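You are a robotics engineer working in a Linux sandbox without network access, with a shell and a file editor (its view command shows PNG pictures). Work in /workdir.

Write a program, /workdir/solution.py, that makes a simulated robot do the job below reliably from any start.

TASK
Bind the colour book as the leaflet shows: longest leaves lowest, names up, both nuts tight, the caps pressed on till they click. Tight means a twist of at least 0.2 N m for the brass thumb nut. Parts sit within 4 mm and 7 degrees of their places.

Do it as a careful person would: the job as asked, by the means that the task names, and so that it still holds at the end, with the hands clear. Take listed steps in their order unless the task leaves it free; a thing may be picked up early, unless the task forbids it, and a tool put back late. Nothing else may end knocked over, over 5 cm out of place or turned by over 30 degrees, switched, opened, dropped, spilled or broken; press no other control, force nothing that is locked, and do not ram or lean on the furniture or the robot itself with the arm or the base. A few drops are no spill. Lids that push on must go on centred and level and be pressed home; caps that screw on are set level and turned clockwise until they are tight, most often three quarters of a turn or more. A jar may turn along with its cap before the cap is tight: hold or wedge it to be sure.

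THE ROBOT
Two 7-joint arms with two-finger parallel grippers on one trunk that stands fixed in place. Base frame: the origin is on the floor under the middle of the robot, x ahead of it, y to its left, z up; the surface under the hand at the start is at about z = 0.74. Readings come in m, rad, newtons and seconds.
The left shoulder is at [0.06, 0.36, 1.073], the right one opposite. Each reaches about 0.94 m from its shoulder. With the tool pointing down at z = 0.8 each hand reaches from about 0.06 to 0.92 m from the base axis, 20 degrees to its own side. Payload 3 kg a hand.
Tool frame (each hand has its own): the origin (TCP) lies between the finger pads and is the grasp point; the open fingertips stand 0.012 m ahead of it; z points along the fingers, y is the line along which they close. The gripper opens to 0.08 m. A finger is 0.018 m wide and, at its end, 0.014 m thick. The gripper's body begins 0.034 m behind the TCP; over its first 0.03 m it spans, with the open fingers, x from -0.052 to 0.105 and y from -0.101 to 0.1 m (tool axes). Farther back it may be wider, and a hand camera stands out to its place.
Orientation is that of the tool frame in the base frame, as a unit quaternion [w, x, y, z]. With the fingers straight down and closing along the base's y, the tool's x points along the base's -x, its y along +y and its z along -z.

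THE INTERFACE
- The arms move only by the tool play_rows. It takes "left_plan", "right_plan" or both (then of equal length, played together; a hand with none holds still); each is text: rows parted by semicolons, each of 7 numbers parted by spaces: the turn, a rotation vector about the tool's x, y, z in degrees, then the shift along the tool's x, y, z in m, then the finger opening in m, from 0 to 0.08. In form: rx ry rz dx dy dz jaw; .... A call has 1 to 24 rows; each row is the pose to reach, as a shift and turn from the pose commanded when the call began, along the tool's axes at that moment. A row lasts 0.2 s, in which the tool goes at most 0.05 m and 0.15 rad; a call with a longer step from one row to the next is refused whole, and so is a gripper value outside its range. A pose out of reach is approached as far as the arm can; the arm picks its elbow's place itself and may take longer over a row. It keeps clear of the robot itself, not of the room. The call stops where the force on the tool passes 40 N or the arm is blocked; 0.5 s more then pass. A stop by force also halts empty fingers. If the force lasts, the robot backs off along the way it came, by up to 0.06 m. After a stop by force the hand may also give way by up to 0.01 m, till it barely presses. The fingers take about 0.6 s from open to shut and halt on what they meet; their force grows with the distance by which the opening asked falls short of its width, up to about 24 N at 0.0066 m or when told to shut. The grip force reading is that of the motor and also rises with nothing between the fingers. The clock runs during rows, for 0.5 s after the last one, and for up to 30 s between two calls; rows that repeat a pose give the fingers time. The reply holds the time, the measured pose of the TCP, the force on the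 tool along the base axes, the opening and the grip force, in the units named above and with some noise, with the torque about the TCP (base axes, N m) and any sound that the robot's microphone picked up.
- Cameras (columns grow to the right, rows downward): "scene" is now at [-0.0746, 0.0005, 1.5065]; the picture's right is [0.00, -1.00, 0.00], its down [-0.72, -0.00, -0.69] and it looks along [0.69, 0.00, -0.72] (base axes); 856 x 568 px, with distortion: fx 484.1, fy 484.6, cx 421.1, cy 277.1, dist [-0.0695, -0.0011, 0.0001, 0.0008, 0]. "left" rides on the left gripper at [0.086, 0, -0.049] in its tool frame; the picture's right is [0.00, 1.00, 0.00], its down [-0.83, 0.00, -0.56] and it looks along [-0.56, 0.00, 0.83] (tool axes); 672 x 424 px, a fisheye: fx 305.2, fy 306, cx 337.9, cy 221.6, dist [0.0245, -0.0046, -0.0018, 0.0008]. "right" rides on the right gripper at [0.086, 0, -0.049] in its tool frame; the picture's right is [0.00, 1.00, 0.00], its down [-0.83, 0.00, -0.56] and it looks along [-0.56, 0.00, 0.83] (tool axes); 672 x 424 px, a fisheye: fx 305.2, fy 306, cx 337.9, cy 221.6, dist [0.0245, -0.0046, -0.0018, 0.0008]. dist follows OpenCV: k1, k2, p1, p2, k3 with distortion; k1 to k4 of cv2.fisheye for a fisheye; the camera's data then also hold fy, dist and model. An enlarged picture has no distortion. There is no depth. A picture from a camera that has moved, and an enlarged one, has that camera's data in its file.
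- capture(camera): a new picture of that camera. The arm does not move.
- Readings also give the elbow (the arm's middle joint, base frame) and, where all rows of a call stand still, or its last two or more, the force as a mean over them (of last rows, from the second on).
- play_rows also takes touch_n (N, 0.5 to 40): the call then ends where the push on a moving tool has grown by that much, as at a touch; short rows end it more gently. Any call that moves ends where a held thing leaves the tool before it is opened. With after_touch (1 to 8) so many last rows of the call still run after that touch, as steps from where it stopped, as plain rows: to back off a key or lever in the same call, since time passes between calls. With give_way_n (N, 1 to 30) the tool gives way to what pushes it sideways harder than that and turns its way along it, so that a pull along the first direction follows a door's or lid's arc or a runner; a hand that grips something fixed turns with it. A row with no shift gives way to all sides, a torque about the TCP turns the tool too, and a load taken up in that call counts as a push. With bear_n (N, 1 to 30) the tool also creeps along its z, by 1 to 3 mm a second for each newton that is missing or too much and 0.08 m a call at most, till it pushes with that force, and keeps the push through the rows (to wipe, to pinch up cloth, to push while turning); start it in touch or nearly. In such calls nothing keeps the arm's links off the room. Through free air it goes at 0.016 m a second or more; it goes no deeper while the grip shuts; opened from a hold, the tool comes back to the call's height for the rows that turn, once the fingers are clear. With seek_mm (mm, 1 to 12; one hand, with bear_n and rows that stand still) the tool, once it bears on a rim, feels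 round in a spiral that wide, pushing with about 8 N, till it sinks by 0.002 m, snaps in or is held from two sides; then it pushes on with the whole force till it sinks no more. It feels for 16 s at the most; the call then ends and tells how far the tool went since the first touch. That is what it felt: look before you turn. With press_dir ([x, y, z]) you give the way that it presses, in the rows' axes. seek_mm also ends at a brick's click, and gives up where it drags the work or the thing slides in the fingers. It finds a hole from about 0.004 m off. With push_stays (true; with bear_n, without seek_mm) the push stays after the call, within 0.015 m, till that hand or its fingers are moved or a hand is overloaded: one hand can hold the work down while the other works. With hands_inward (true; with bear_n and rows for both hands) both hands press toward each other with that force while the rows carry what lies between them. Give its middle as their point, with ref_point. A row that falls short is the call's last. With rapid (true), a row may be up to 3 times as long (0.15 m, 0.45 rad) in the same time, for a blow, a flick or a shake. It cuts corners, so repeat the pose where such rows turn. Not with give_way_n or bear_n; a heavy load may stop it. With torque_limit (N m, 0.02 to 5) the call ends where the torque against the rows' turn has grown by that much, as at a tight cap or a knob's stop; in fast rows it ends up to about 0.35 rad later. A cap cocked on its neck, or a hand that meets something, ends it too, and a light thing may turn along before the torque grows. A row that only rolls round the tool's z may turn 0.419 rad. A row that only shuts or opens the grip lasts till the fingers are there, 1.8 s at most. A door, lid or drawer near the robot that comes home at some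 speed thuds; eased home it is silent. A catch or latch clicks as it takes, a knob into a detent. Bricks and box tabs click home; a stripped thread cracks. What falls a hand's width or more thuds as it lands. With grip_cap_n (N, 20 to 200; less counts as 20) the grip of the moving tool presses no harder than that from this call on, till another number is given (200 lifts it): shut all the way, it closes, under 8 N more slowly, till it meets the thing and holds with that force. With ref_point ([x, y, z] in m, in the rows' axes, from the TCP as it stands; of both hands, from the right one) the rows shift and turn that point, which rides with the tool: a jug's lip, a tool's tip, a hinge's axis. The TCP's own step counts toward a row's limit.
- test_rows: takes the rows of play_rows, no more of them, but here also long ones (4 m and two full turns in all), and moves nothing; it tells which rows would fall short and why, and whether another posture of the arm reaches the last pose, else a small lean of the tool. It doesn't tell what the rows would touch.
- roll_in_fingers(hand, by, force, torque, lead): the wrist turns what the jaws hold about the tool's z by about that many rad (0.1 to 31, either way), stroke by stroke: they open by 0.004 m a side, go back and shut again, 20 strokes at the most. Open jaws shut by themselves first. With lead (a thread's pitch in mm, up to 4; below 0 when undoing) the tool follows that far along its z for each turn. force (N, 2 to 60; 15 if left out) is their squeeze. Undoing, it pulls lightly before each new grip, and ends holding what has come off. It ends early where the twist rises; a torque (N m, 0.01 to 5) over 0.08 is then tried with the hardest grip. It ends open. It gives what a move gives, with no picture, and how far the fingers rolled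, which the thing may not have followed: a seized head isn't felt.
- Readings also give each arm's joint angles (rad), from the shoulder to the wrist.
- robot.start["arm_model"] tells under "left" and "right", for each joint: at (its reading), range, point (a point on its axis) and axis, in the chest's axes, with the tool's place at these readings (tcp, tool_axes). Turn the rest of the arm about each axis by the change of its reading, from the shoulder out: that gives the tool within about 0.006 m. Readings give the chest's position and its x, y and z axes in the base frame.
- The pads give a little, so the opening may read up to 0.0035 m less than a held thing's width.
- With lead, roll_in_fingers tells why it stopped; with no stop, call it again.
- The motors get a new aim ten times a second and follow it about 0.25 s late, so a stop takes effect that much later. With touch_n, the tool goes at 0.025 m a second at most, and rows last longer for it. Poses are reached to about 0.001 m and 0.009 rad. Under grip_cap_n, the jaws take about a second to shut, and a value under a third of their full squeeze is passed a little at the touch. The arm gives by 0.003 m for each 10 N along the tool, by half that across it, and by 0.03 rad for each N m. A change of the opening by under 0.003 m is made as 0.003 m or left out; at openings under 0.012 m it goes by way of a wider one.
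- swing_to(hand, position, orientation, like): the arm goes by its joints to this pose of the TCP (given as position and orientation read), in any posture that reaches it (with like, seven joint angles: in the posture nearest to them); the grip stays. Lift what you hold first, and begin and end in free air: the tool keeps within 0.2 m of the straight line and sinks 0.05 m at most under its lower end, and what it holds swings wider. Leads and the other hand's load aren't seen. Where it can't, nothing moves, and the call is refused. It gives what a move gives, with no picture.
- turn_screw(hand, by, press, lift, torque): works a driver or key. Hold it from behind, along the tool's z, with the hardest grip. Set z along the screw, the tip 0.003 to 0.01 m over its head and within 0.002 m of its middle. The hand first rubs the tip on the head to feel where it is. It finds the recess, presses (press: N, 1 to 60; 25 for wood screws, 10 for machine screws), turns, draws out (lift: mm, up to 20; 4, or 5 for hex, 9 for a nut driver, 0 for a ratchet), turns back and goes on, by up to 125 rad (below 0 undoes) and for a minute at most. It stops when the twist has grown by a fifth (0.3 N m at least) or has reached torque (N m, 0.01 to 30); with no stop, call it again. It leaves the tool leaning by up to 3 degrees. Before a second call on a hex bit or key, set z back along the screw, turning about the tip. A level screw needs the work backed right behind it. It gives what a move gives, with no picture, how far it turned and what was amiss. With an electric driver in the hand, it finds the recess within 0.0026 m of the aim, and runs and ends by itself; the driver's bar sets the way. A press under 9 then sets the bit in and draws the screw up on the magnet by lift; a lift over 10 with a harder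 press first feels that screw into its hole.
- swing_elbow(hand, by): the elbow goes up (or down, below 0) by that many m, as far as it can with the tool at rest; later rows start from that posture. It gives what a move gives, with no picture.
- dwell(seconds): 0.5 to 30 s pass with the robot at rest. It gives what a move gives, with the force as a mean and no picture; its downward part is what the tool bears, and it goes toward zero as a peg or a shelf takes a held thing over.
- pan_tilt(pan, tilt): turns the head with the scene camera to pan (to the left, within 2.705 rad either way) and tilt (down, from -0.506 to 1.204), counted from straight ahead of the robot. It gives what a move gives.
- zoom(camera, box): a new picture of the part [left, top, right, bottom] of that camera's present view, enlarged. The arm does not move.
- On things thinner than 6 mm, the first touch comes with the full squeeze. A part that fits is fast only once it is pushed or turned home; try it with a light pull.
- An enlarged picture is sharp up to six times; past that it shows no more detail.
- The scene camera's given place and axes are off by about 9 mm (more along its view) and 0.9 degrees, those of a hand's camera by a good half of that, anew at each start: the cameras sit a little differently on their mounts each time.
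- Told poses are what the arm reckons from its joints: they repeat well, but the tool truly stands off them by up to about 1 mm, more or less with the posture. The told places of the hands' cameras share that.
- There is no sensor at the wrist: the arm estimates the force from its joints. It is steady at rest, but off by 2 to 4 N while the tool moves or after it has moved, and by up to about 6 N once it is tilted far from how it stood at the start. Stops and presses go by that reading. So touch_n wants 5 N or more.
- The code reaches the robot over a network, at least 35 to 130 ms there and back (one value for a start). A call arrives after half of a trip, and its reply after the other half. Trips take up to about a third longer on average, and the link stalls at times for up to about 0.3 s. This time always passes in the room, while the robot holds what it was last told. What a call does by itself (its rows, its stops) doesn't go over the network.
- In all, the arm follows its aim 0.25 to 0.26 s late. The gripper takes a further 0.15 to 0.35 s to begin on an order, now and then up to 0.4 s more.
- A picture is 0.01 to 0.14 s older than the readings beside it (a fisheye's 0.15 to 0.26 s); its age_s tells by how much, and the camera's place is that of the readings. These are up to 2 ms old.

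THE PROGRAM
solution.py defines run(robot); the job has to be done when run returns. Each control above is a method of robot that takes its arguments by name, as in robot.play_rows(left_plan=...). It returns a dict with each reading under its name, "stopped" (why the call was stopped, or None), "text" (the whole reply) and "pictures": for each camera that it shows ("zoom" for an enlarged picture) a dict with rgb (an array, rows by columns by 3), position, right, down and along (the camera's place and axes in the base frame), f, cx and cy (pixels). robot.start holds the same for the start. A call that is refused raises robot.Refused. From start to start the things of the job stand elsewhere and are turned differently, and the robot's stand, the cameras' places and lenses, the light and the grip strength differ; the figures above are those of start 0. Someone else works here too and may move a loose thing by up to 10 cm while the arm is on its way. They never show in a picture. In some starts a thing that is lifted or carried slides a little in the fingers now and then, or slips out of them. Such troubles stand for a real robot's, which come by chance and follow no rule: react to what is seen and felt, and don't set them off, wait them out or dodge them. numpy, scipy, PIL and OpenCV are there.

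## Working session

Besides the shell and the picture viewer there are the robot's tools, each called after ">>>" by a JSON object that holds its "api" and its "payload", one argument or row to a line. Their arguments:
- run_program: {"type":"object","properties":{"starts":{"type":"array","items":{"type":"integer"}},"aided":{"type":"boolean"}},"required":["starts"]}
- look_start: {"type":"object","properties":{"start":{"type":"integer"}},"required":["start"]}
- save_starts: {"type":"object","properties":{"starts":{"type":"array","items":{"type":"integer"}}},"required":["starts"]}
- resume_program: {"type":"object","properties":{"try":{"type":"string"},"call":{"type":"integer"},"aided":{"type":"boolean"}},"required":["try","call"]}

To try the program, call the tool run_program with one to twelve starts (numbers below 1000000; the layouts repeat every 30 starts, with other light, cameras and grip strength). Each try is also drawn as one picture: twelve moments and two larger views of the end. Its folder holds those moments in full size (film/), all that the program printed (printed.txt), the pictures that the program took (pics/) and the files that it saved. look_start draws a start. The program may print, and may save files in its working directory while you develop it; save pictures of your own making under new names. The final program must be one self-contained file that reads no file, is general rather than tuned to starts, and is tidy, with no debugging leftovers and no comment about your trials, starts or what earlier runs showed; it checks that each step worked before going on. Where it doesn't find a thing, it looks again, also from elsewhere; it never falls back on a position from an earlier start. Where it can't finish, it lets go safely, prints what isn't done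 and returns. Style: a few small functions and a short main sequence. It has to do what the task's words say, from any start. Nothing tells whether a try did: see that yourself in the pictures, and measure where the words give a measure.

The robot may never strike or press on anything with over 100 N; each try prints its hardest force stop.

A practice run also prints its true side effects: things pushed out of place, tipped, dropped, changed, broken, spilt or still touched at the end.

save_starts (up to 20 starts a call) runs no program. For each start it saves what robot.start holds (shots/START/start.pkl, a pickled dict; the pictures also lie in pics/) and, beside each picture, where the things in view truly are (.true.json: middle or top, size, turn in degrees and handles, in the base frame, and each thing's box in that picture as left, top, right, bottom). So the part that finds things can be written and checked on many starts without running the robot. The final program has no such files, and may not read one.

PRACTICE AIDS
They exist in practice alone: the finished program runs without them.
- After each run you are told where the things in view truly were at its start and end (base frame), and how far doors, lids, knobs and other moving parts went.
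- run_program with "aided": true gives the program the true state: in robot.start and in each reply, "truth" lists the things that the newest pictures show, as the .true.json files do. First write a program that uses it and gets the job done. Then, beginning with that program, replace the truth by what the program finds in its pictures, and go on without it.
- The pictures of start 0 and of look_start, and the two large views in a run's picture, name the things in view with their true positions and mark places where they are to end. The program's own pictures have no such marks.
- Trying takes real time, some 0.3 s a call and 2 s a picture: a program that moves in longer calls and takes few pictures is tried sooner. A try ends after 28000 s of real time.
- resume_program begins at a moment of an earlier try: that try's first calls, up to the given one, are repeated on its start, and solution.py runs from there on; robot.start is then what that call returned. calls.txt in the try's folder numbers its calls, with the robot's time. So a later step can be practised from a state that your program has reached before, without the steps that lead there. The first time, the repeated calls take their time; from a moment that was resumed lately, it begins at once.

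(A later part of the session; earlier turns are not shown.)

```bash
cd /workdir; cat src/a_core.py src/b_plates.py
```

```text
"""Bind the colour book: stack the leaves on their posts, lay the bar, tighten the nuts, cap the posts.

Lengths are in metres and angles in degrees. A frame is a 4 x 4 matrix in the robot's base frame.
A hand's attitude is a yaw (where its camera side points) and a lean (camera side up when positive).
"""
import itertools
from dataclasses import dataclass

import cv2
import numpy as np
from scipy import ndimage
from scipy.optimize import least_squares
from scipy.spatial.transform import Rotation
import pickle, time  #DBG
LOG = open('log.txt', 'a')  #DBG
SHOTS = [0]  #DBG
np.set_printoptions(precision=4, suppress=True, linewidth=200)  #DBG
def log(*a): print(*a, file=LOG); LOG.flush()  #DBG

# Heights of the work place.
TABLE = 0.740
MAT = TABLE + 0.0085
LEAF_REST = MAT + 0.013
BOARD = MAT + 0.012
PLAIN_TIP = BOARD + 0.0545
THREAD_TIP = BOARD + 0.0565

# How far behind the posts the leaflet stands.
LEAFLET = 0.15

# Sizes of the parts.
LENGTHS = (0.156, 0.141, 0.126, 0.111, 0.096, 0.081, 0.066)
LEAF_WIDTH, LEAF_THICK, LEAF_HEAD = 0.0454, 0.005, 0.014
BAR_LENGTH, BAR_WIDTH, BAR_THICK = 0.132, 0.024, 0.007
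PITCH, HOLE_RADIUS, POST_RADIUS = 0.024, 0.0038, 0.003
BAR_SEAT = BOARD + len(LENGTHS) * LEAF_THICK + BAR_THICK

UP = np.array([0.0, 0.0, 1.0])
FINGERS_DOWN = np.diag([1.0, -1.0, -1.0, 1.0])


class Trouble(Exception):
    """A step did not work out."""


# ---------------------------------------------------------------- geometry

def frame(position, yaw=0.0, pitch=0.0, roll=0.0):
    T = np.eye(4)
    T[:3, :3] = Rotation.from_euler("ZXY", [yaw, roll, pitch], degrees=True).as_matrix()
    T[:3, 3] = position
    return T


def nudged(T, step):
    """The frame turned about its origin by step[:3] (rad) and shifted by step[3:], in its own axes."""
    D = np.eye(4)
    D[:3, :3] = Rotation.from_rotvec(step[:3]).as_matrix()
    D[:3, 3] = step[3:6]
    return T @ D


def step_between(A, B):
    """The turn and shift, in A's axes, that make B of A."""
    D = np.linalg.inv(A) @ B
    return np.r_[Rotation.from_matrix(D[:3, :3]).as_rotvec(), D[:3, 3]]


def carry(T, points):
    return np.asarray(points, float) @ T[:3, :3].T + T[:3, 3]


def heading(vector):
    return float(np.degrees(np.arctan2(vector[1], vector[0])))


def tilt_of(axis):
    return float(np.degrees(np.arccos(np.clip(axis[2], -1, 1))))


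def wrap(angle, centre=0.0):
    return (angle - centre + 180) % 360 - 180 + centre


def unit(vectors):
    return vectors / (np.linalg.norm(vectors, axis=-1, keepdims=True) + 1e-9)


def spokes(count):
    a = np.linspace(0, 2 * np.pi, count, endpoint=False)
    return np.stack([np.cos(a), np.sin(a), np.zeros(count)], 1)


@dataclass
class Pose:
    """Where a hand is to be; roll is the slope of the line along which its fingers close."""
    position: np.ndarray
    yaw: float
    lean: float
    roll: float = 0.0

    @property
    def angles(self):
        return np.array([self.yaw, self.lean, self.roll])

    @property
    def matrix(self):
        return frame(self.position, self.yaw, -self.lean, self.roll) @ FINGERS_DOWN

    def shifted(self, step):
        return Pose(self.position + step, *self.angles)

    def at_height(self, z):
        return self.shifted((z - self.position[2]) * UP)

    def towards(self, other, share):
        return Pose(self.position + share * (other.position - self.position),
                    *self.angles + share * (other.angles - self.angles))


def pose_putting(point, place, *angles):
    """The pose that brings a point of the tool frame to a place."""
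    return Pose(place - carry(Pose(np.zeros(3), *angles).matrix, point), *angles)


# ---------------------------------------------------------------- pictures

def camera_frame(picture):
    T = np.eye(4)
    T[:3, :3] = Rotation.from_matrix(np.array([picture[k] for k in ("right", "down", "along")]).T).as_matrix()
    T[:3, 3] = picture["position"]
    return T


class View:
    """A picture and the camera that took it; `fix` corrects the camera's seat on its mount."""

    def __init__(self, picture, fix=np.zeros(6), tool=None, opening=0.0):
        self.picture, self.tool, self.opening = picture, tool, opening
        self.told = camera_frame(picture)
        self.T = nudged(self.told, fix)
        self.light = None

    def project(self, points, camera=None):
        T, lens = self.T if camera is None else camera, self.picture
        X = (np.asarray(points) - T[:3, 3]) @ T[:3, :3]
        xy = X[..., :2] / np.maximum(X[..., 2:], 1e-4)
        if lens.get("model") == "fisheye":
            r = np.linalg.norm(xy, axis=-1, keepdims=True) + 1e-9
            angle = np.arctan(r)
            xy = xy / r * angle * np.polyval([*lens["dist"][::-1], 1], angle ** 2)
        return xy * [lens["f"], lens.get("fy", lens["f"])] + [lens["cx"], lens["cy"]]

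    def sees(self, points, margin=3):
        uv, size = self.project(points), np.array(self.picture["rgb"].shape[1::-1])
        return np.all((uv > margin) & (uv < size - 1 - margin), axis=-1) & ~self.behind_fingers(points)

    def behind_fingers(self, points):
        """Whether the lines of sight to these points pass through the fingers or the hand."""
        if self.tool is None:
            return np.zeros(np.shape(points)[:-1], bool)
        eye, points = (carry(np.linalg.inv(self.tool), p) for p in (self.T[:3, 3], points))
        hidden = False
        for x in (-0.010, 0.0, 0.010):
            share = (x - eye[0]) / (points[..., 0] - eye[0] - 1e-9)
            hit = eye + share[..., None] * (points - eye)
            side = np.abs(hit[..., 1]) - self.opening / 2
            finger = (side > -0.0015) & (side < 0.016 + np.maximum(-hit[..., 2], 0)) & (hit[..., 2] < 0.0135)
            hidden = hidden | ((share > 0) & (share < 1.1) & (finger | (hit[..., 2] < -0.03)))
        return hidden

    def colours(self, points):
        """Logarithmic colours at a sheet of points, so that differences are ratios of light."""
        if self.light is None:
            self.light = np.log(self.picture["rgb"].astype(np.float32) + 12)
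        uv = np.clip(self.project(points), -9, 9999).astype(np.float32)
        return cv2.remap(self.light, uv[..., 0], uv[..., 1], cv2.INTER_LINEAR, borderMode=cv2.BORDER_REPLICATE)

    def from_above(self, z, reach, step):
        """The level plane at height z round the camera: its points and their colours."""
        ticks = np.arange(-reach, reach, step)
        x, y = np.meshgrid(self.T[0, 3] + ticks, self.T[1, 3] + ticks, indexing="ij")
        points = np.stack([x, y, np.full_like(x, z)], -1)
        return points, self.colours(points)

    def pixel_size(self, point):
        return np.linalg.norm(point - self.T[:3, 3]) / self.picture["f"]


# ---------------------------------------------------------------- finding flat parts and posts

LYING = (0.004, 0.004, 0.05, 0.002, 0.002, 0.001)
LOOSE = (0.1, 0.1, 0.1, 0.004, 0.004, 0.004)
HELD = (0.01, 0.05, 0.02, 0.004, 0.002, 0.003)


def ring(centre, radius, count=32):
    """Edge points of a hole or post, with directions leading off the plain surface round it."""
    return np.hstack([centre + radius * spokes(count), -spokes(count)])


def straight(start, end, outward):
    count = int(np.linalg.norm(np.subtract(end, start)) / 0.002)
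    return np.hstack([np.linspace(start, end, count + 4)[2:-2], np.tile(outward, (count, 1))])


@dataclass
class Plate:
    """A leaf or the bar. Its frame lies in its top face amid its holes; a leaf reaches out along -x."""
    length: float
    T: np.ndarray
    redness: float = 0.0
    fit: float = 0.0

    @property
    def is_bar(self):
        return self.length == BAR_LENGTH

    @property
    def thick(self):
        return BAR_THICK if self.is_bar else LEAF_THICK

    @property
    def width(self):
        return BAR_WIDTH if self.is_bar else LEAF_WIDTH

    @property
    def gape(self):
        """How wide the fingers open for it; there is little room between the bar and the board."""
        return self.width + (0.006 if self.is_bar else 0.014)

    @property
    def holes(self):
        places = (-2, -1, 1, 2) if self.is_bar else (-0.5, 0.5)
        return np.array([[0, PITCH * k, 0] for k in places])

    @property
    def corners(self):
        front, back, side = ((BAR_WIDTH / 2, -BAR_WIDTH / 2, BAR_LENGTH / 2) if self.is_bar
                             else (LEAF_HEAD, LEAF_HEAD - self.length, LEAF_WIDTH / 2))
        return np.array([[front, -side, 0], [front, side, 0], [back, side, 0], [back, -side, 0]])

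    @property
    def middle(self):
        return carry(self.T, self.corners.mean(0))

    @property
    def edges(self):
        """Its sides and holes; a leaf's far end, where the name is printed, is left out."""
        c = self.corners
        sides = [straight(c[k], c[(k + 1) % 4], spokes(4)[k]) for k in range(4) if self.is_bar or k != 2]
        return sides + [ring(hole, HOLE_RADIUS) for hole in self.holes]


def first_edges(view, points, directions, span):
    """Walk across each expected edge: how far off the first clear change of colour lies, and if there is one."""
    pixel = view.pixel_size(points.mean(0))
    steps = np.arange(-span - 3 * pixel, span + 3 * pixel, pixel / 2)
    lines = points[:, None] + directions[:, None] * steps[None, :, None]
    along = np.cross(directions, points - view.T[:3, 3])
    along *= pixel / np.linalg.norm(along, axis=1)[:, None]
    colours = np.exp([view.colours(lines + k * along[:, None]) for k in (-2, -1, 0, 1, 2)]).mean(0)
    colours /= colours.mean(1, keepdims=True)
    slope = 2 * np.linalg.norm(ndimage.gaussian_filter1d(colours, 2.0, axis=1, order=1), axis=2)
    inner = slope[:, 1:-1]
    peaks = (inner >= slope[:, :-2]) & (inner > slope[:, 2:]) & (np.abs(steps[1:-1]) < span)
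    peaks &= inner > np.maximum(0.3 * (inner * peaks).max(1, keepdims=True), 0.03)
    row, k = np.arange(len(points)), peaks.argmax(1) + 1
    before, top, after = slope[row, k - 1], slope[row, k], slope[row, k + 1]
    offsets = steps[k] + pixel / 4 * (before - after) / np.minimum(before - 2 * top + after, -1e-6)
    return offsets, peaks.any(1) & view.sees(points, 6)


def best_shift(view, edges, T, span, step, turn=0.0):
    """The frame shifted and turned in its own plane to where the picture has most contrast across these edges."""
    ticks = np.arange(-span, span + step / 2, step)
    shifts = np.array([(x, y, 0) for x in ticks for y in ticks])
    turns = int(np.radians(turn) * np.abs(edges[:, :2]).max() / step / 2 + 0.5)
    best = (0.0, T)
    for turned in (T @ frame([0, 0, 0], yaw) for yaw in np.linspace(-turn, turn, 2 * turns + 1) * bool(turns)):
        inner, outer = (view.colours(carry(turned, shifts[:, None] + edges[:, :3] + k * step * edges[:, 3:]))
                        for k in (-1, 1))
        contrast = np.tanh(np.linalg.norm(inner - outer, axis=2) / 0.25).mean(1)
        if contrast.max() > best[0]:
            best = (contrast.max(), turned @ frame(shifts[contrast.argmax()]))
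    log('contrast', round(best[0], 2))  #DBG
    return best[1]


def softened(misses, scale):
    """Misses for a least-squares fit in which the large ones count little."""
    return np.sign(misses) * scale * np.sqrt(np.log1p((misses / scale) ** 2))


def fit_edges(view, edges, T, freedom, spans=(0.003, 0.0015, 0.001), wall=0.0):
    """Move a frame till its edges lie on the picture's; `freedom` is the doubt in each turn (rad) and shift.

    Where the wall under an edge is in sight, the picture may have the edge anywhere on it.
    Returns the frame and, for each edge point, whether the picture has an edge there."""
    start, x, freedom = T, np.zeros(6), np.asarray(freedom)
    pixel = view.pixel_size(T[:3, 3])
    grain = max(pixel, 0.0004)
    for span in spans:
        points, directions = carry(T, edges[:, :3]), edges[:, 3:] @ T[:3, :3].T
        offsets, found = first_edges(view, points, directions, max(span, 2.5 * pixel))
        seen = view.project(points + directions * offsets[:, None])
        run = view.project(points + 1e-4 * np.cross(T[:3, 2], directions)) - view.project(points)
        across = run[:, ::-1] * [-1, 1] / (np.linalg.norm(run, axis=1)[:, None] + 1e-9)
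        walls = np.maximum(((view.project(points - wall * T[:3, 2]) - view.project(points)) * across).sum(1), 0)

        def misses(x):
            beyond = ((seen - view.project(carry(nudged(start, x * freedom), edges[:, :3]))) * across).sum(1)
            return (beyond - 0.9 * np.clip(beyond, 0, walls)) * pixel / grain

        scale, weight = max(0.7, span / grain / 8), np.sqrt(100 / len(edges))
        x = least_squares(lambda x: np.r_[weight * softened(misses(x)[found], scale), x], x, max_nfev=30).x
        T = nudged(start, x * freedom)
    return T, found & (np.abs(misses(x)) < 1.5)


def spots(view, z, reach, inner, outer):
    """Round spots in a level plane: its points, and each one's colour less that of twelve points round it."""
    points, colours = view.from_above(z, reach, 0.001)
    middle, smooth = cv2.GaussianBlur(colours, (0, 0), inner * 1000 / 2), cv2.GaussianBlur(colours, (0, 0), 0.6)
    offsets = np.round(spokes(12)[:, :2] * outer * 1000).astype(int)
    return points, np.array([middle - np.roll(smooth, k, (0, 1)) for k in offsets])


def summits(points, strength, least):
    tops = (strength == ndimage.maximum_filter(strength, 9)) & (strength > least)
    return points[tops][np.argsort(-strength[tops])]


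def find_holes(view, z, reach=0.3):
    points, contrast = spots(view, z, reach, 0.003, 0.006)
    strength = np.linalg.norm(contrast.mean(0), axis=2) - 2 * np.linalg.norm(contrast.std(0), axis=2)
    return summits(points, strength * view.sees(points), 0.12)[:120]


def hole_pairs(view, z=LEAF_REST):
    """Frames amid two holes that are a pitch apart, with y along the pair."""
    return [frame((a + b) / 2, heading(b - a) + 90) for a, b in itertools.combinations(find_holes(view, z), 2)
            if abs(np.linalg.norm(a - b) - PITCH) < 0.003]


def fit_plate(view, plate, freedom, spans=(0.003, 0.0015, 0.001), doubt=0.0):
    """The plate where the picture shows it, or None if one of its sides or holes in view is not there."""
    pieces = [piece[view.sees(carry(plate.T, piece[:, :3]), 8)] for piece in plate.edges]
    pieces = [piece for piece in pieces if len(piece) > 5]
    if len(pieces) < 5:
        return None
    T, good = fit_edges(view, np.vstack(pieces), plate.T, freedom, spans, plate.thick)
    shares = [part.mean() for part in np.split(good, np.cumsum([len(piece) for piece in pieces])[:-1])]
    plate.shares = np.round(shares, 2)  #DBG
    if min(shares) < 0.5 - doubt or np.mean(shares) < 0.8 - doubt:
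        return None
    return Plate(plate.length, T, plate.redness, np.mean(shares))


def redness_of(view, leaf):
    """Red against green in a leaf, less that of the ground beside it, which takes the camera's cast out."""
    x = np.linspace(LEAF_HEAD - leaf.length + 0.025, -0.008, 15)[:, None]
    colours = view.colours(carry(leaf.T, np.stack(np.broadcast_arrays(x, [-0.01, 0.01, -0.036, 0.036], 0.0), -1)))
    redness = colours[..., 0] - colours[..., 1]
    return float(np.median(redness[:, :2]) - np.median(redness[:, 2:]))


def leaf_length(view, leaf):
    """Which length a leaf has, by how far its sides stand out; None if its end is not in sight."""
    reach = np.arange(0.005, LENGTHS[0] + 0.02, 0.001)
    across = np.array([-0.020, 0.020, -0.029, 0.029])
    strips = carry(leaf.T, np.stack(np.broadcast_arrays(LEAF_HEAD - reach[:, None], across, 0.0), -1))
    colours = ndimage.gaussian_filter1d(view.colours(strips), 1.0, axis=0)
    contrast = np.linalg.norm(colours[:, :2] - colours[:, 2:], axis=2).mean(1)
    faint = ndimage.binary_opening(contrast < 0.45 * np.median(contrast[:55]), np.ones(6))
    end = 50 + faint[50:].argmax()
    length = min(LENGTHS, key=lambda length: abs(length - reach[end]))
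    leaf.reach = reach[end]  #DBG
    return length if view.sees(strips[20:end + 6]).all() and abs(length - reach[end]) < 0.006 else None


def find_plates(view, z=LEAF_REST, freedom=LYING):
    """The leaves and the bar that lie in plain sight at about height z."""
    found = []
    for pair, turn in itertools.product(hole_pairs(view, z), (0, 180)):
        T = pair @ frame([0, 0, 0], turn)
        leaf = fit_plate(view, Plate(LENGTHS[-1], T), freedom)
        if leaf:
            leaf.length = leaf_length(view, leaf)
            plate = leaf.length and Plate(leaf.length, leaf.T, redness_of(view, leaf), leaf.fit)
        else:
            T = T @ frame([0, 1.5 * PITCH, 0.002]) @ frame([0, 0, 0], 180 * (T[0, 0] < 0))
            plate = fit_plate(view, Plate(BAR_LENGTH, T), freedom)
        if plate and all(np.linalg.norm(plate.T[:3, 3] - other.T[:3, 3]) > 0.006 for other in found):
            found.append(plate)
    return found


POSTS = np.array([[0, PITCH * k, tip - BOARD] for k, tip in
                  ((2, THREAD_TIP), (1, PLAIN_TIP), (-1, PLAIN_TIP), (-2, THREAD_TIP))])


def find_board(view):
    """How well four bright tips stand in a row, and the board's frame: in its top face, x away from the robot."""
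    points, contrast = spots(view, PLAIN_TIP, 0.25, 0.003, 0.007)
    bright = np.sort(contrast[..., 2], axis=0)[3] * view.sees(points)
    bright = ndimage.maximum_filter(bright, 5)
    best = (0.0, None)
    for yaw in range(-40, 41, 2):
        offsets = np.round(carry(frame([0, 0, 0], yaw), POSTS)[:, :2] * 1000).astype(int)
        each = np.array([np.roll(bright, -k, (0, 1)) for k in offsets])
        score = (2 * each.min(0) + each.mean(0)) / 3
        if score.max() > best[0]:
            best = (score.max(), frame([*points.reshape(-1, 3)[score.argmax(), :2], BOARD], yaw))
    log('board', best[0])  #DBG
    return best


def fit_board(view, board, posts=POSTS):
    """The board's frame from a close picture of some of its posts' tips, or None if they are not there."""
    about = frame(posts.mean(0))
    edges = np.vstack([ring(post - drop * UP, radius, 24) for post in posts - about[:3, 3]
                       for drop, radius in ((0.0013, POST_RADIUS), (0, POST_RADIUS - 0.00115))])
    edges = edges[view.sees(carry(board @ about, edges[:, :3]), 12)]
    if len(edges) < 40 * min(len(posts), 2):
        return None
    several = len(posts) > 1
    T = best_shift(view, edges, board @ about, 0.008, 0.0004, 5 * several)
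    freedom = [1e-6, 1e-6, 0.02, 0.002, 0.002, 0.001] if several else [1e-6, 1e-6, 1e-6, 0.002, 0.002, 1e-6]
    T, good = fit_edges(view, edges, T, freedom, (0.0007, 0.0005, 0.0005))
    log('fit_board', (T @ np.linalg.inv(about))[:3, 3], round(heading(T[:, 0]), 2), len(edges), good.mean().round(2))  #DBG
    return T @ np.linalg.inv(about) if good.mean() > 0.75 else None
```

```bash
cd /workdir; cat src/c_arm.py src/d_survey.py
```

```text
# ---------------------------------------------------------------- the arms

LONGEST_STRETCH = 0.712


class Slipped(Trouble):
    """What the hand held has left it."""


def pad_corner(lean):
    """The finger pads' lowest corner in the tool frame."""
    return np.array([-0.009 * np.sign(lean), 0, 0.013])


def hand_boxes(jaw):
    """The half of the hand at y > 0 as boxes in the tool frame: housing, two cameras, finger, finger tip and wrist."""
    w = jaw / 2
    return np.array([[(-0.024, 0, -0.1), (0.024, 0.101, -0.034)],
                     [(-0.052, 0, -0.08), (-0.02, 0.016, -0.04)],
                     [(0.06, 0, -0.07), (0.102, 0.016, -0.039)],
                     [(-0.01, w + 0.006, -0.034), (0.01, w + 0.026, -0.014)],
                     [(-0.009, w, -0.014), (0.009, w + 0.014, 0.012)],
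                     [(-0.05, 0, -0.25), (0.05, 0.05, -0.1)]])


def clearance(pose, jaw, points):
    """How near the hand comes to any of these points."""
    points = carry(np.linalg.inv(pose.matrix), points)[:, None]
    points[..., 1] = np.abs(points[..., 1])
    low, high = hand_boxes(jaw).transpose(1, 0, 2)
    return np.linalg.norm(np.maximum(np.maximum(low - points, points - high), 0), axis=2).min()


def post_lines(board):
    return carry(board, np.vstack([np.linspace(post * [1, 1, 0], post, 12) for post in POSTS]))


def leg(start, end, speed=1.0):
    """Poses for the rows from one pose to another, starting and ending softly."""
    turn = np.linalg.norm(end.angles - start.angles)
    count = int(max(np.linalg.norm(end.position - start.position) / 0.044, turn / 7.6) / speed) + 1
    shares = np.cumsum([0.5] + [1.0] * (count - 1) + [0.4, 0.1])
    return [start.towards(end, share) for share in shares / shares[-1]]


class Arm:
    def __init__(self, robot, side):
        self.robot, self.side = robot, side
        self.outward = 1 if side == "left" else -1
        self.shoulder = np.array([0.06, 0.36 * self.outward, 1.073])
        self.pose, self.jaw, self.held = Pose(None, 140.0 * self.outward, 0.0), 0.08, 0.0
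        self.read(robot.start)
        self.aim = self.T
        self.mount = np.linalg.inv(self.T) @ camera_frame(robot.start["pictures"][side])
        self.lens = robot.start["pictures"][side]
        self.fix = np.zeros(6)
        self.board = None
        self.partner = None

    def read(self, reply):
        w, *xyz = reply[self.side + "_orientation"]
        self.T = np.eye(4)
        self.T[:3, :3] = Rotation.from_quat([*xyz, w]).as_matrix()
        self.T[:3, 3] = reply[self.side + "_position"]
        self.pose = self.pose_of(self.T)
        self.width = reply[self.side + "_width"]
        self.force = np.array(reply[self.side + "_force"])
        self.moment = np.array(reply[self.side + "_moment"])
        self.joints = reply[self.side + "_joint angles"]
        self.stopped = reply["stopped"]
        self.reply = reply  #DBG

    def pose_of(self, T):
        yaw, roll, pitch = Rotation.from_matrix((T @ FINGERS_DOWN)[:3, :3]).as_euler("ZXY", degrees=True)
        return Pose(T[:3, 3].copy(), wrap(yaw, self.pose.yaw), -pitch, roll)

    @property
    def asked(self):
        return self.pose_of(self.aim)

    def plan(self, rows):
        """The text for rows given as (pose, opening)."""
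        steps = [(step_between(self.aim, pose.matrix), jaw) for pose, jaw in rows]
        return {self.side + "_plan": "; ".join(
            " ".join(f"{v:.5f}" for v in (*np.degrees(step[:3]), *step[3:], jaw)) for step, jaw in steps)}

    def can_reach(self, *poses):
        return "would fall short" not in self.robot.test_rows(**self.plan([(pose, self.jaw) for pose in poses]))["text"]

    def play(self, rows, **options):
        self.jaw = rows[-1][1]
        reply = self.robot.play_rows(**self.plan(rows), **options)
        self.read(reply)
        self.partner.read(reply)
        if self.stopped:
            self.partner.aim = self.partner.T
        if "out of reach" in reply["text"] and self.off(rows[-1][0]) > 0.002:
            self.stopped = self.stopped or "out of reach"
        self.aim = self.T if self.stopped else rows[-1][0].matrix
        if "out of reach" in reply["text"]: log('   SHORT', [l for l in reply['text'].split('\n') if 'out of reach' in l])  #DBG
        r = self.reply; log('   ', self.side[0], len(rows), 'err', ((self.pose.position - rows[-1][0].position) * 1e3).round(1), round(self.pose.yaw - rows[-1][0].yaw, 1), round(self.pose.lean - rows[-1][0].lean, 1), 'at', self.pose.position, round(self.pose.yaw), round(self.pose.lean), round(self.pose.roll, 1), 'f', self.force, 'w', self.width, 'j', np.round(r[self.side + '_joint angles'], 1), r['clock'], options or '', (self.stopped or '')[:70], {k: v for k, v in r.items() if k[:4] not in ('left', 'righ', 'ches', 'head', 'text', 'cloc', 'stop', 'pict', 'trut')} or '')  #DBG
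        if self.held and self.width < self.held - 0.005:
            self.held = 0.0
            raise Slipped("a part slipped out of the fingers")

    def go(self, target, jaw=None, speed=1.0, **options):
        """Move in a straight line; tells whether the hand got there without being stopped."""
        jaw = self.jaw if jaw is None else jaw
        for pieces in range(len(leg(self.asked, target, speed)) // 21 + 1, 0, -1):
            poses = leg(self.asked, self.asked.towards(target, 1 / pieces), speed)
            self.play([(pose, jaw) for pose in poses + poses[-1:]][:24], **options)
            if self.stopped:
                return False
        return True

    def off(self, target):
        """How far the fingers' surroundings are from where a pose would have them."""
        turn = np.radians(np.linalg.norm(self.pose.angles - target.angles))
        return np.linalg.norm(self.pose.position - target.position) + 0.04 * turn

    def recheck(self, share):
        """In free air: take up a share of the difference between where the hand is and where it was sent."""
        self.aim = nudged(self.aim, step_between(self.aim, self.T) * share)

    def reach(self, target, jaw=None, within=0.004):
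        """Move through free air, and correct till the hand is there."""
        for _ in range(3):
            self.go(target, jaw)
            there = self.off(target) < within
            self.recheck(0.3 if there else 1.0)
            if there:
                return
            if self.off(target) > 0.008:
                break
        if self.off(target) > 0.005:
            raise Trouble(f"the {self.side} hand does not get to {target.position.round(3)}")

    def cross(self, target, jaw=None, within=0.004):
        """Move at height, drawing the arm in on the way where the straight line is out of reach."""
        limit = max(LONGEST_STRETCH, self.stretch(self.asked), self.stretch(target)) + 0.001
        inward = (self.shoulder - target.position) * [1, 1, 0]
        for pull in np.arange(0, 0.3, 0.02):
            via = self.asked.towards(target, 0.5).shifted(pull * inward)
            if max(map(self.stretch, leg(self.asked, via) + leg(via, target))) < limit:
                break
        if pull:
            self.go(via, jaw)
        self.reach(target, jaw, within)

    def travel(self, target, jaw=None, within=0.004, height=0.87):
        """Rise, cross over and come down."""
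        if abs(self.joints[2]) > 1.5:
            self.park()
        height = max(height, target.position[2])
        if self.pose.position[2] < height - 0.02:
            self.reach(self.pose.at_height(height))
        if target.position[2] < height - 0.02:
            self.cross(target.at_height(height), jaw)
        self.cross(target, jaw, within)

    def fingers(self, jaw):
        self.held = 0.0
        self.play([(self.asked, jaw)] * 2)

    def grip(self, least, most):
        """Shut the fingers; tells whether they hold a thing of about the expected size."""
        self.fingers(0.0)
        if least < self.width < most:
            self.held = self.width
        return bool(self.held)

    def park(self):
        """Stand aside, and unwind the shoulder if the elbow has wandered round it."""
        rest = Pose(np.array([0.62, 0.46 * self.outward, 0.98]), 40.0 * self.outward, 10.0)
        if self.off(rest) > 0.02:
            self.go(self.pose.at_height(max(self.pose.position[2], 0.93)))
            self.go(rest)
        if abs(self.joints[2]) > 0.4:
            x, y, z, w = Rotation.from_matrix(rest.matrix[:3, :3]).as_quat()
            self.read(self.robot.swing_to(hand=self.side, position=rest.position.tolist(), orientation=[w, x, y, z],
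                                          like=[0.15 * self.outward, 0.2, 0.0, 2.1, 0.0, 0.8, -2.2]))
            log('   swing', self.pose.position, self.pose.angles, self.joints, self.reply['clock'], self.stopped)  #DBG
        self.aim = self.T

    def take_turn(self):
        self.partner.park()

    def look(self, points=None):
        """A new picture, enlarged round the points if some are given."""
        if points is None:
            picture = self.robot.capture(camera=self.side)["pictures"][self.side]
        else:
            uv = View(self.lens).project(points, nudged(self.T @ self.mount, self.fix))
            size = np.array(self.lens["rgb"].shape[1::-1])
            half = np.clip(np.ptp(uv, axis=0).max() / 2 + 8, 50, 160)
            middle = np.clip((uv.min(0) + uv.max(0)) / 2, half, size - 1 - half)
            box = [int(v) for v in (*(middle - half), *(middle + half))]
            picture = self.robot.zoom(camera=self.side, box=box)["pictures"]["zoom"]
        SHOTS[0] += 1; log('  shot', SHOTS[0]); pickle.dump(dict(picture={k: v for k, v in picture.items() if k != 'rgb'}, jpg=cv2.imencode('.png', picture['rgb'])[1], fix=self.fix, tool=self.T, opening=self.width), open('shot%03d.pkl' % SHOTS[0], 'wb'))  #DBG
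        return View(picture, self.fix, self.T, self.width)

    @property
    def eye(self):
        return nudged(self.T @ self.mount, self.fix)[:3, 3]

    def note_board(self, board):
        self.board = self.partner.board = board

    def within_reach(self, pose):
        """The pose, drawn towards the shoulder as far as need be."""
        while self.stretch(pose) > LONGEST_STRETCH:
            pose = pose.shifted((self.shoulder - pose.position) * [0.01, 0.01, 0])
        return pose

    def bearing(self, place):
        return heading(np.asarray(place) - self.shoulder)

    def looking_at(self, place, distance, yaw=0.0, lean=28.0):
        """The pose with a place in the middle of the camera's picture."""
        return pose_putting(carry(nudged(self.mount, self.fix), [0, 0, distance]), np.asarray(place), yaw, lean)

    def stretch(self, pose):
        """How far the wrist is from the shoulder at best; the arm's straight length is 0.719 m."""
        axis = pose.matrix[:3, 2]
        line = pose.position - 0.207 * axis - self.shoulder
        along = line @ axis
        return np.hypot(along, np.linalg.norm(line - along * axis) - 0.088)


# ---------------------------------------------------------------- getting to know the place

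def hole_pixels(view, hole):
    """Where the middle of a hole lies in a picture, or None."""
    sight = hole - view.T[:3, 3]
    if tilt_of(-sight / np.linalg.norm(sight)) > 48 or not view.sees(hole + 0.008 * spokes(6)).all():
        return None
    T, good = fit_edges(view, ring(np.zeros(3), HOLE_RADIUS), frame(hole), [1e-6] * 3 + [0.003] * 3, (0.002, 0.001))
    middle = view.project(T[:3, 3])
    return middle if good.mean() > 0.75 else None


def camera_fix(views, pairs):
    """The camera's true seat on its mount, from pairs of holes seen in several views; also the pixels' misfit."""
    ends = np.array([[0, -PITCH / 2, 0], [0, PITCH / 2, 0]])
    holes = np.vstack([carry(T, ends) for T in pairs])
    sightings = []
    for view in views:
        for seen, (k, pair) in itertools.product(hole_pairs(view), enumerate(pairs)):
            agreement = seen[:3, 1] @ pair[:3, 1]
            if np.linalg.norm(seen[:3, 3] - pair[:3, 3]) < 0.04 and abs(agreement) > 0.99:
                middles = [hole_pixels(view, hole) for hole in carry(seen, ends * np.sign(agreement))]
                if all(middle is not None for middle in middles):
                    sightings += [(view, 2 * k + end, middle) for end, middle in enumerate(middles)]
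    if len(sightings) < 30:
        return None, np.inf
    groups = [(view, [k for v, k, _ in sightings if v is view], np.array([p for v, _, p in sightings if v is view]))
              for view in views]

    def misses(x):
        places = holes + np.c_[x[7:].reshape(-1, 2), np.full(len(holes), x[6])]
        return np.concatenate([(view.project(places[ks], nudged(view.told, x[:6])) - pixels).ravel()
                               for view, ks, pixels in groups if ks])

    x = least_squares(lambda x: np.r_[misses(x), x[6] / 0.0003, x[7:] / 0.05], np.zeros(7 + 2 * len(holes)),
                      loss="soft_l1", f_scale=0.7, x_scale=0.001).x
    log('calib', len(sightings), np.degrees(x[:3]), x[3:7] * 1e3, np.median(np.abs(misses(x))))  #DBG
    return x[:6], np.median(np.abs(misses(x)))


def leaf_heads(view):
    """Hole pairs that have a leaf's head round them."""
    return [T for T in hole_pairs(view) if any(
        fit_plate(view, Plate(LENGTHS[-1], T @ frame([0, 0, 0], turn)), LOOSE) for turn in (0, 180))]


def calibrate(arm):
    """Look at the leaves' holes from several sides to learn how the hand's camera really sits."""
    for x, y in ((0.74, 0.22), (0.70, 0.12), (0.78, 0.32), (0.62, 0.25)):
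        arm.travel(arm.looking_at([x, y * arm.outward, LEAF_REST], 0.25))
        pairs = leaf_heads(arm.look())
        pairs = sorted(pairs, key=lambda T: abs(T[1, 3] - y * arm.outward))[:8]
        if len(pairs) < 3:
            continue
        middle = np.mean([T[:3, 3] for T in pairs], axis=0) * [1, 1, 0] + [-0.02, 0, LEAF_REST]
        middle[0] = min(middle[0], 0.76)
        views = []
        for dx, dy, yaw, lean in ((0, 0.06, 0, 25), (0.04, -0.06, 0, 28), (-0.06, 0, 0, 20), (0, 0, 0, 2),
                                  (0, 0, 60, 10), (-0.02, 0, 120, 10), (-0.02, 0, 80, 32)):
            arm.travel(arm.looking_at(middle + [dx, dy * arm.outward, 0], 0.185, yaw * arm.outward, lean))
            views.append(arm.look())
        fix, misfit = camera_fix(views, pairs)
        if misfit < 0.35:
            arm.fix = fix
            return
    raise Trouble(f"the {arm.side} camera finds no leaves to calibrate on")


def spot_board(arm):
    """Look for the posts from one place after another, and keep the clearest sight of them."""
    best = (0.3, None)
    for x, y in ((0.76, 0.0), (0.76, 0.12), (0.76, -0.12), (0.68, 0.05), (0.68, -0.05)):
        arm.travel(arm.looking_at([x, y, PLAIN_TIP], 0.2, 0, 30))
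        best = max(best, find_board(arm.look()), key=lambda found: found[0])
        if best[0] > 0.5:
            break
    if best[1] is None:
        raise Trouble("the board's posts are not to be seen")
    arm.board = best[1]


def locate_board(arm, posts=POSTS):
    """Measure the bare posts from close by with this arm's own camera."""
    for distance, lean in ((0.105, 28), (0.12, 36), (0.11, 22)):
        if arm.board is None:
            spot_board(arm)
        tips = carry(arm.board, POSTS)
        arm.travel(arm.looking_at(tips.mean(0), distance, heading(arm.board[:, 0]), lean), jaw=max(arm.jaw, 0.03))
        board = fit_board(arm.look(tips * 1.25 - tips.mean(0) * 0.25), arm.board, posts)
        if board is not None:
            arm.board = board
            return
        spot_board(arm)
    raise Trouble("the board's posts are not to be made out")


def survey(arm, places):
    """The plates that lie about as seen from over these places; where sightings differ, the closest and best counts."""
    found = []
    for x, y in places:
        arm.travel(arm.looking_at([x, y, LEAF_REST], 0.25), jaw=0.08)
        view = arm.look()
        found += [(np.linalg.norm(plate.middle - view.T[:3, 3]), plate) for plate in find_plates(view)]
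    found.sort(key=lambda item: item[0] - 2 * item[1].fit)
    plates = distinct([plate for distance, plate in found if distance < 0.35])
    log('survey', arm.side, *['\n   %d %s %.1f %.2f' % (p.length * 1e3 + .5, p.T[:3, 3], heading(p.T[:, 0]), p.redness) for p in plates])  #DBG
    return plates


def distinct(plates):
    kept = []
    for plate in plates:
        if all(np.linalg.norm(plate.middle - other.middle) > 0.02 for other in kept):
            kept.append(plate)
    return kept


def take_stock(arms):
    """Find the board, the bar and the leaves; these as (green, red) pairs, the longest first."""
    plates = []
    for back, sides in ((0.10, (0.15, 0.29)), (0.17, (0.05, 0.22, 0.38)), (0.02, (0.12, 0.25, 0.38))):
        for arm in arms:
            arm.take_turn()
            if arm.board is None:
                calibrate(arm)
                arm.board = arm.partner.board
                locate_board(arm)
            x, y = arm.board[:2, 3]
            plates = distinct(survey(arm, [(x - back, y + arm.outward * side) for side in sides]) + plates)
        pairs = [sorted((p for p in plates if p.length == length), key=lambda p: p.redness) for length in LENGTHS]
        if all(len(pair) == 2 for pair in pairs):
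            return pairs
    raise Trouble("not all of the leaves are to be seen")
```

```bash
cd /workdir; cat src/e_stack.py src/f_small.py
```

```text
# ---------------------------------------------------------------- stacking the leaves and the bar

PAD_DEPTH = 0.003
CLEAR = THREAD_TIP + 0.008


@dataclass
class Grip:
    """Where the pads' lowest corner takes a plate (in its frame), and the hand's yaw from the plate's, and lean.

    The tip is how far the plate's far edge is raised at its seat, which lets the arm reach farther."""
    point: np.ndarray
    turn: float
    lean: float
    tip: float = 0.0

    def on(self, T, arm):
        attitude = arm.pose_of(T @ Pose(np.zeros(3), self.turn, self.lean).matrix)
        yaw = wrap(attitude.yaw, arm.bearing(T[:3, 3]) + 140 * arm.outward)
        return pose_putting(pad_corner(attitude.lean), carry(T, self.point), yaw, attitude.lean, attitude.roll)

    def at(self, seat):
        return seat @ frame([-BAR_THICK / 2 * np.radians(self.tip), 0, 0], pitch=-self.tip)


def grips_for(plate, arm):
    """Ways to hold a plate by its long sides, the handiest first."""
    depth = -plate.thick - PAD_DEPTH
    if plate.is_bar:
        return [Grip(np.array([0, 0, depth]), -90 * arm.outward, lean, tip) for tip in (0, 2, 4) for lean in (25, 33, 42)]
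    handy = min(plate.length / 2 - LEAF_HEAD, 0.045) + 0.005
    return [Grip(np.array([-back, 0, depth]), 0.0, lean) for lean in (25, 33, 40)
            for back in np.arange(handy, plate.length - LEAF_HEAD - 0.003, 0.006)]


def choose_grip(arm, plate, seat):
    """The first grip that is in reach and clear of the posts, both where the plate lies and at its seat."""
    def room(grip):
        poses = [grip.on(T, arm) for T in (plate.T, arm.board @ grip.at(seat))]
        gaps = [clearance(pose, plate.gape, post_lines(arm.board)) - 0.009 for pose in poses]
        return min(0, *gaps, *(LONGEST_STRETCH - arm.stretch(pose) for pose in poses))
    grip = max(grips_for(plate, arm), key=room)  #DBG
    log('grip', grip.point, grip.lean, grip.tip, round(room(grip), 4))  #DBG
    return max(grips_for(plate, arm), key=room)


def head_of(plate):
    """Points that frame a plate's holes."""
    corners = plate.corners * [1, 1.2, 1] + np.outer([1, 1, 0, 0], [0.006, 0, 0])
    corners[:, 0] = np.maximum(corners[:, 0], -0.035)
    return carry(plate.T, corners)


def pick_plate(arm, plate, grip):
    """Take a plate from where it is thought to lie; gives its frame in the tool's, or None if it is not there."""
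    arm.travel(grip.on(plate.T, arm).shifted(0.025 * UP), jaw=plate.gape, height=CLEAR + 0.016)
    plate = fit_plate(arm.look(head_of(plate)), plate, LYING, (0.004, 0.002, 0.001))
    if plate is None:
        return None
    log('pick', plate.length, plate.T[:3, 3], heading(plate.T[:, 0]))  #DBG
    arm.reach(grip.on(plate.T, arm).shifted(0.014 * UP), within=0.002)
    if not arm.go(grip.on(plate.T, arm), touch_n=10) or not arm.grip(plate.width - 0.0045, plate.width + 0.0025):
        arm.fingers(plate.gape)
        return None
    held = np.linalg.inv(arm.T) @ plate.T
    held[1, 3] -= carry(held, grip.point)[1]
    return held


def pose_for(arm, held, place):
    """The pose that brings a held plate's frame onto another."""
    return arm.pose_of(place @ np.linalg.inv(held))


def seen_in_hand(arm, view, plate, held):
    guess = Plate(plate.length, arm.T @ held)
    seen = fit_plate(view, guess, HELD, (0.005, 0.003, 0.0015, 0.001), doubt=0.15)
    log('   in hand', seen and step_between(guess.T, seen.T) * [57, 57, 57, 1e3, 1e3, 1e3], guess.shares)  #DBG
    return seen and np.linalg.inv(arm.T) @ seen.T


def line_up(arm, plate, held, seat):
    """Hold a plate just short of its posts and measure both in one picture; gives its frame in the tool's."""
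    posts = POSTS[np.abs(POSTS[:, 1] - seat[1, 3]) < (0.05 if plate.is_bar else 0.02)]
    for _ in range(3):
        short = arm.board @ frame([-0.028, 0, CLEAR + plate.thick - BOARD - seat[2, 3]]) @ seat
        arm.travel(pose_for(arm, held, short), height=pose_for(arm, held, short).position[2])
        view = arm.look(np.vstack([head_of(Plate(plate.length, short)), carry(arm.board, posts + [0.01, 0, 0])]))
        held, board = seen_in_hand(arm, view, plate, held), fit_board(view, arm.board, posts)
        if held is None:
            raise Trouble("a plate sits askew in the fingers")
        if board is not None:
            arm.board = board
            return held
        spot_board(arm)
    raise Trouble("the posts are not to be made out")


def thread_on(arm, plate, held, seat):
    """Bring a held plate's holes over their posts, slide it down them and let it go just over its seat."""
    for _ in range(3):
        held = line_up(arm, plate, held, seat)
        down = pose_for(arm, held, arm.board @ seat)
        tips = down.shifted((PLAIN_TIP - BOARD - seat[2, 3] + plate.thick) * UP)
        arm.reach(tips.shifted(0.006 * UP), within=0.0015)
        arm.go(tips.shifted(-0.003 * UP), speed=0.1, touch_n=15)
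        now = seen_in_hand(arm, arm.look(head_of(Plate(plate.length, arm.T @ held))), plate, held)
        if not arm.stopped and now is not None and np.linalg.norm(step_between(held, now)[3:]) < 0.002:
            arm.go(down.shifted((PAD_DEPTH + 0.002) * UP), speed=0.2, touch_n=15)
            arm.fingers(arm.width + 0.007)
            arm.reach(arm.asked.at_height(CLEAR + 0.016))
            return
        held = held if now is None else now
        arm.reach(tips.shifted(0.012 * UP))
    raise Trouble("a plate does not go over its posts")


def is_seated(arm, plate, seat):
    guess = Plate(plate.length, arm.board @ seat)
    seen = fit_plate(arm.look(head_of(guess)), guess, HELD)
    log('   seated', seen and step_between(guess.T, seen.T) * [57, 57, 57, 1e3, 1e3, 1e3], guess.shares)  #DBG
    return seen is not None


def lay_plate(arm, plate, seat):
    arm.take_turn()
    grip = choose_grip(arm, plate, seat)
    held = pick_plate(arm, plate, grip)
    if held is None:
        raise Trouble("leaf not there")
    thread_on(arm, plate, held, grip.at(seat))
    is_seated(arm, plate, seat)


# ---------------------------------------------------------------- finding the nuts and caps

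def brassiness(colours):
    orange, yellow = colours[..., 0] - colours[..., 1], colours[..., 1] - colours[..., 2]
    glare = np.maximum(colours[..., 0] - np.log(212), 0)
    return cv2.GaussianBlur(np.minimum(yellow - orange, yellow + 3 * orange - 0.3) + 3 * glare, (0, 0), 0.8)


def darkness(colours):
    return cv2.GaussianBlur(-colours.max(-1), (0, 0), 0.8)


@dataclass(frozen=True)
class Kind:
    """A round part. Its rims are (radius, height over the grip's middle, way their face looks); the first two
    bound the wall that is gripped. Its middle lies at one point of the tool to mount it, at another to turn it."""
    name: str
    rims: tuple
    likeness: object
    mount_point: tuple
    turn_point: tuple

    @property
    def radius(self):
        return self.rims[0][0]

    def depth(self, axes):
        """How far the part reaches below its middle when its axis points this way."""
        axes = np.asarray(axes).T
        return np.max([radius * np.hypot(axes[0], axes[1]) - height * axes[2] for radius, height, _ in self.rims], 0)


NUT = Kind("nut", ((0.0127, 0.005, 1), (0.0127, -0.005, -1), (0.0075, -0.010, -1), (0.0036, 0.005, 1), (0.0036, -0.010, -1)),
           brassiness, (-0.004, 0, 0.008), (0, 0, 0.008))
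CAP = Kind("cap", ((0.0071, 0.0045, 1), (0.0071, -0.0075, -1), (0.004, 0.0075, 1), (0.0033, -0.0075, -1)),
           darkness, (-0.007, 0, 0.0118), (0, 0, 0.0095))


@dataclass(eq=False)
class Part:
    """A nut or cap, with its axis towards its top, and a picture of the ground round it."""
    kind: Kind
    middle: np.ndarray
    axis: np.ndarray
    ground: View = None

    @property
    def is_upright(self):
        return tilt_of(self.axis) < 15

    @property
    def hull(self):
        across = Rotation.align_vectors([self.axis], [UP])[0].apply(spokes(12))
        return np.vstack([self.middle + radius * across + height * self.axis for radius, height, _ in self.kind.rims])

    def moved(self, T):
        return Part(self.kind, carry(T, self.middle), T[:3, :3] @ self.axis)


class EdgeMap:
    """How clear an edge a picture has at each spot round a place, for each of eight directions."""
    STEP, HALF = 0.00025, 128

    def __init__(self, view, place):
        self.eye, self.range = view.T[:3, 3], np.linalg.norm(place - view.T[:3, 3])
        self.facing = Rotation.align_vectors([place - self.eye], [UP])[0].as_matrix()
        ticks = np.arange(-self.HALF, self.HALF) * self.STEP
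        points = place + np.stack(np.broadcast_arrays(ticks[:, None], ticks, 0.0), -1) @ self.facing.T
        du, dv = np.gradient(cv2.GaussianBlur(view.colours(points), (0, 0), 0.8), axis=(0, 1))
        slopes = np.array([np.linalg.norm(du * c + dv * s, axis=2) for c, s, _ in spokes(16)[:8]])
        self.sharp = np.tanh(np.maximum(slopes - 0.7 * np.roll(slopes, 4, 0), 0) / 0.06) * view.sees(points)
        self.soft = self.sharp

    def soften(self, blur):
        size = blur / self.STEP
        widened = ndimage.maximum_filter(self.sharp, (1, int(size) | 1, int(size) | 1))
        self.soft = ndimage.gaussian_filter(widened, (0, size / 2, size / 2))

    def cells(self, points):
        X = (points - self.eye) @ self.facing
        return X[..., :2] / X[..., 2:] * self.range / self.STEP + self.HALF

    def support(self, points, tangents):
        cells = self.cells(points)
        run = self.cells(points + 1e-4 * tangents) - cells
        direction = np.round(np.arctan2(-run[..., 0], run[..., 1]) / np.pi * 8).astype(int) % 8
        cells = np.clip(np.round(cells).astype(int), 0, 2 * self.HALF - 1)
        return self.soft[direction, cells[..., 0], cells[..., 1]]


def contours(kind, middles, axes, eye):
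    """For many poses of a part: points on its rims and flanks, their tangents, and whether the eye sees them."""
    sight = unit(eye - middles)
    facing, aside = (axes * sight).sum(1)[:, None], unit(np.cross(axes, sight))
    middles, axes, aside, ahead = (v[:, None] for v in (middles, axes, aside, np.cross(aside, axes)))
    pieces = []
    for k, (radius, height, face) in enumerate(kind.rims):
        c, s = spokes(int(8 + 1200 * radius)).T[:2, :, None]
        seen = (face * facing > 0.15) | ((s.T > 0.05) & (k < 2) & (face * facing > -0.9))
        pieces.append((middles + height * axes + radius * (c * aside + s * ahead), c * ahead - s * aside, seen))
    heights = np.linspace(kind.rims[0][1], kind.rims[1][1], 7)[1:-1, None]
    for side in (-kind.radius, kind.radius):
        pieces.append((middles + heights * axes + side * aside, axes + 0 * heights, np.abs(facing + 0 * heights.T) < 0.9))
    return [np.hstack(column) for column in zip(*pieces)]


def fit_part(views, kind, middles, axes, fixed=np.zeros(3)):
    """Improve many guesses by chance steps, none along `fixed`; gives the best part and how well it matches."""
    maps, chance = [EdgeMap(view, middles.mean(0)) for view in views], np.random.default_rng(0)

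    def match(middles, axes):
        shares = []
        for edges in maps:
            points, tangents, seen = contours(kind, middles, axes, edges.eye)
            shares.append((edges.support(points, tangents) * seen).sum(1) / (seen.sum(1) + 10))
        return np.mean(shares, axis=0)

    for blur, kept in ((1.5, 200), (1.1, 120), (0.8, 60), (0.6, 30), (0.4, 15), (0.3, 8), (0.3, 4)):
        for edges in maps:
            edges.soften(blur / 1000)
        best = np.argsort(-match(middles, axes))[:kept]
        shifts, turns = chance.normal(0, 0.0006 * blur, (2, len(best), max(20, 1200 // kept), 3))
        shifts[:, 0] = turns[:, 0] = 0
        middles = middles[best, None] + shifts - (shifts @ fixed)[..., None] * fixed
        axes = unit(axes[best, None] + turns / kind.radius)
        scores = match(middles.reshape(-1, 3), axes.reshape(-1, 3)).reshape(len(best), -1)
        middles, axes = (v[np.arange(len(best)), scores.argmax(1)] for v in (middles, axes))
    best = scores.max(1).argmax()
    log('fit_part', kind.name, middles[best], 'tilt %.0f to %.0f score %.2f' % (tilt_of(axes[best]), heading(axes[best]), scores.max()))  #DBG
    return Part(kind, middles[best], axes[best], views[0]), scores.max()


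def seen_near(view, part, fixed=None, least=0.4):
    """The part as one picture shows it close to where it is thought to be, or None.

    One picture leaves one direction open; unless another is given, that is the line of sight."""
    fixed = unit(part.middle - view.T[:3, 3] if fixed is None else fixed)
    shifts = np.random.default_rng(0).normal(0, 0.002, (600, 3))
    middles = part.middle + shifts - np.outer(shifts @ fixed, fixed)
    seen, score = fit_part([view], part.kind, middles, np.tile(part.axis, (600, 1)), fixed)
    return seen if score > least else None


def around(place, reach):
    return place + reach * np.vstack([np.eye(3), -np.eye(3)])


def examine(arm, kind, place):
    """Look at a place from above and from two sides; gives the part that rests there, or None."""
    views = []
    for turn, lean, distance in ((0, 30, 0.16), (120, -15, 0.18), (240, -15, 0.18)):
        pose = arm.looking_at(place, distance, arm.bearing(place) + turn * arm.outward, lean)
        arm.travel(arm.within_reach(pose), jaw=0.04, height=0.845)
        views.append(arm.look(around(place, 0.042)))
    chance, count = np.random.default_rng(0), 9000
    axes = unit(chance.normal(size=(count, 3)))
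    axes[::6], axes[1::12] = UP, -UP
    middles = place + chance.uniform(-0.009, 0.009, (count, 3))
    middles[:, 2] = chance.choice([TABLE, MAT], count) + 0.001 + kind.depth(axes)
    part, score = fit_part(views, kind, middles, axes)
    return part if score > 0.47 else None


def blobs(view, kind):
    """Places where a spot of this kind's size and colour stands out, with how clearly it does."""
    points, colours = view.from_above(MAT + 0.004, 0.2, 0.001)
    likeness = kind.likeness(colours)
    disc = cv2.getStructuringElement(cv2.MORPH_ELLIPSE, (9, 9))
    core = cv2.GaussianBlur(likeness, (0, 0), 4) if kind is NUT else cv2.erode(likeness, disc)
    offsets = np.round(spokes(12)[:, :2] * (kind.radius + 0.0075) * 1000).astype(int)
    strength = np.sort([core - np.roll(likeness, k, (0, 1)) for k in offsets], axis=0)[2] * view.sees(points)
    tops = (strength == ndimage.maximum_filter(strength, 15)) & (strength > 0.25)
    return list(zip(points[tops], strength[tops]))


def likely_places(views, kind):
    """Where parts of a kind may lie, the likeliest first: a spot counts for more if two views agree on it."""
    found = sorted((blob for view in views for blob in blobs(view, kind)), key=lambda blob: -blob[1])
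    ranked = []
    for place, _ in found:
        if all(np.linalg.norm(place - other) > 0.015 for _, other in ranked):
            alike = [(strength, other) for other, strength in found if np.linalg.norm(place - other) < 0.015]
            ranked.append((sum(strength for strength, _ in alike[:2]), np.mean([other for _, other in alike], axis=0)))
    ranked.sort(key=lambda item: -item[0])
    log('likely', kind.name, *['%.2f(%.3f,%.3f)' % (s, *p[:2]) for s, p in ranked[:7]])  #DBG
    return [place for score, place in ranked if score > 0.4]


def find_parts(bench, wanted):
    """Look over the table, one stretch after another, till as many loose parts are found as `wanted` lists."""
    found = []
    for arm, sides in ((bench.right, (0.25, 0.43)), (bench.right, (0.10, 0.34, 0.52)), (bench.left, (0.12, 0.32))):
        arm.take_turn()
        views = []
        for k, side in enumerate(sides):
            for back in (0.17, -0.03)[::(-1) ** k]:
                place = arm.board[:3, 3] + [-back, side * arm.outward, MAT - BOARD]
                arm.travel(arm.within_reach(arm.looking_at(place, 0.23)), jaw=0.08)
                views.append(arm.look())
        for kind in (NUT, CAP):
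            places = [place for place in likely_places(views, kind) if place[0] < arm.board[0, 3] + LEAFLET]
            for place in places[:5]:
                known = [part.middle for part in found if part.kind is kind]
                if len(known) < wanted.count(kind) and all(np.linalg.norm(place - p) > 0.018 for p in known):
                    part = examine(arm, kind, place)
                    found += [part] if part and all(np.linalg.norm(part.middle - p) > 0.01 for p in known) else []
        if len(found) == len(wanted):
            break
    return found
```

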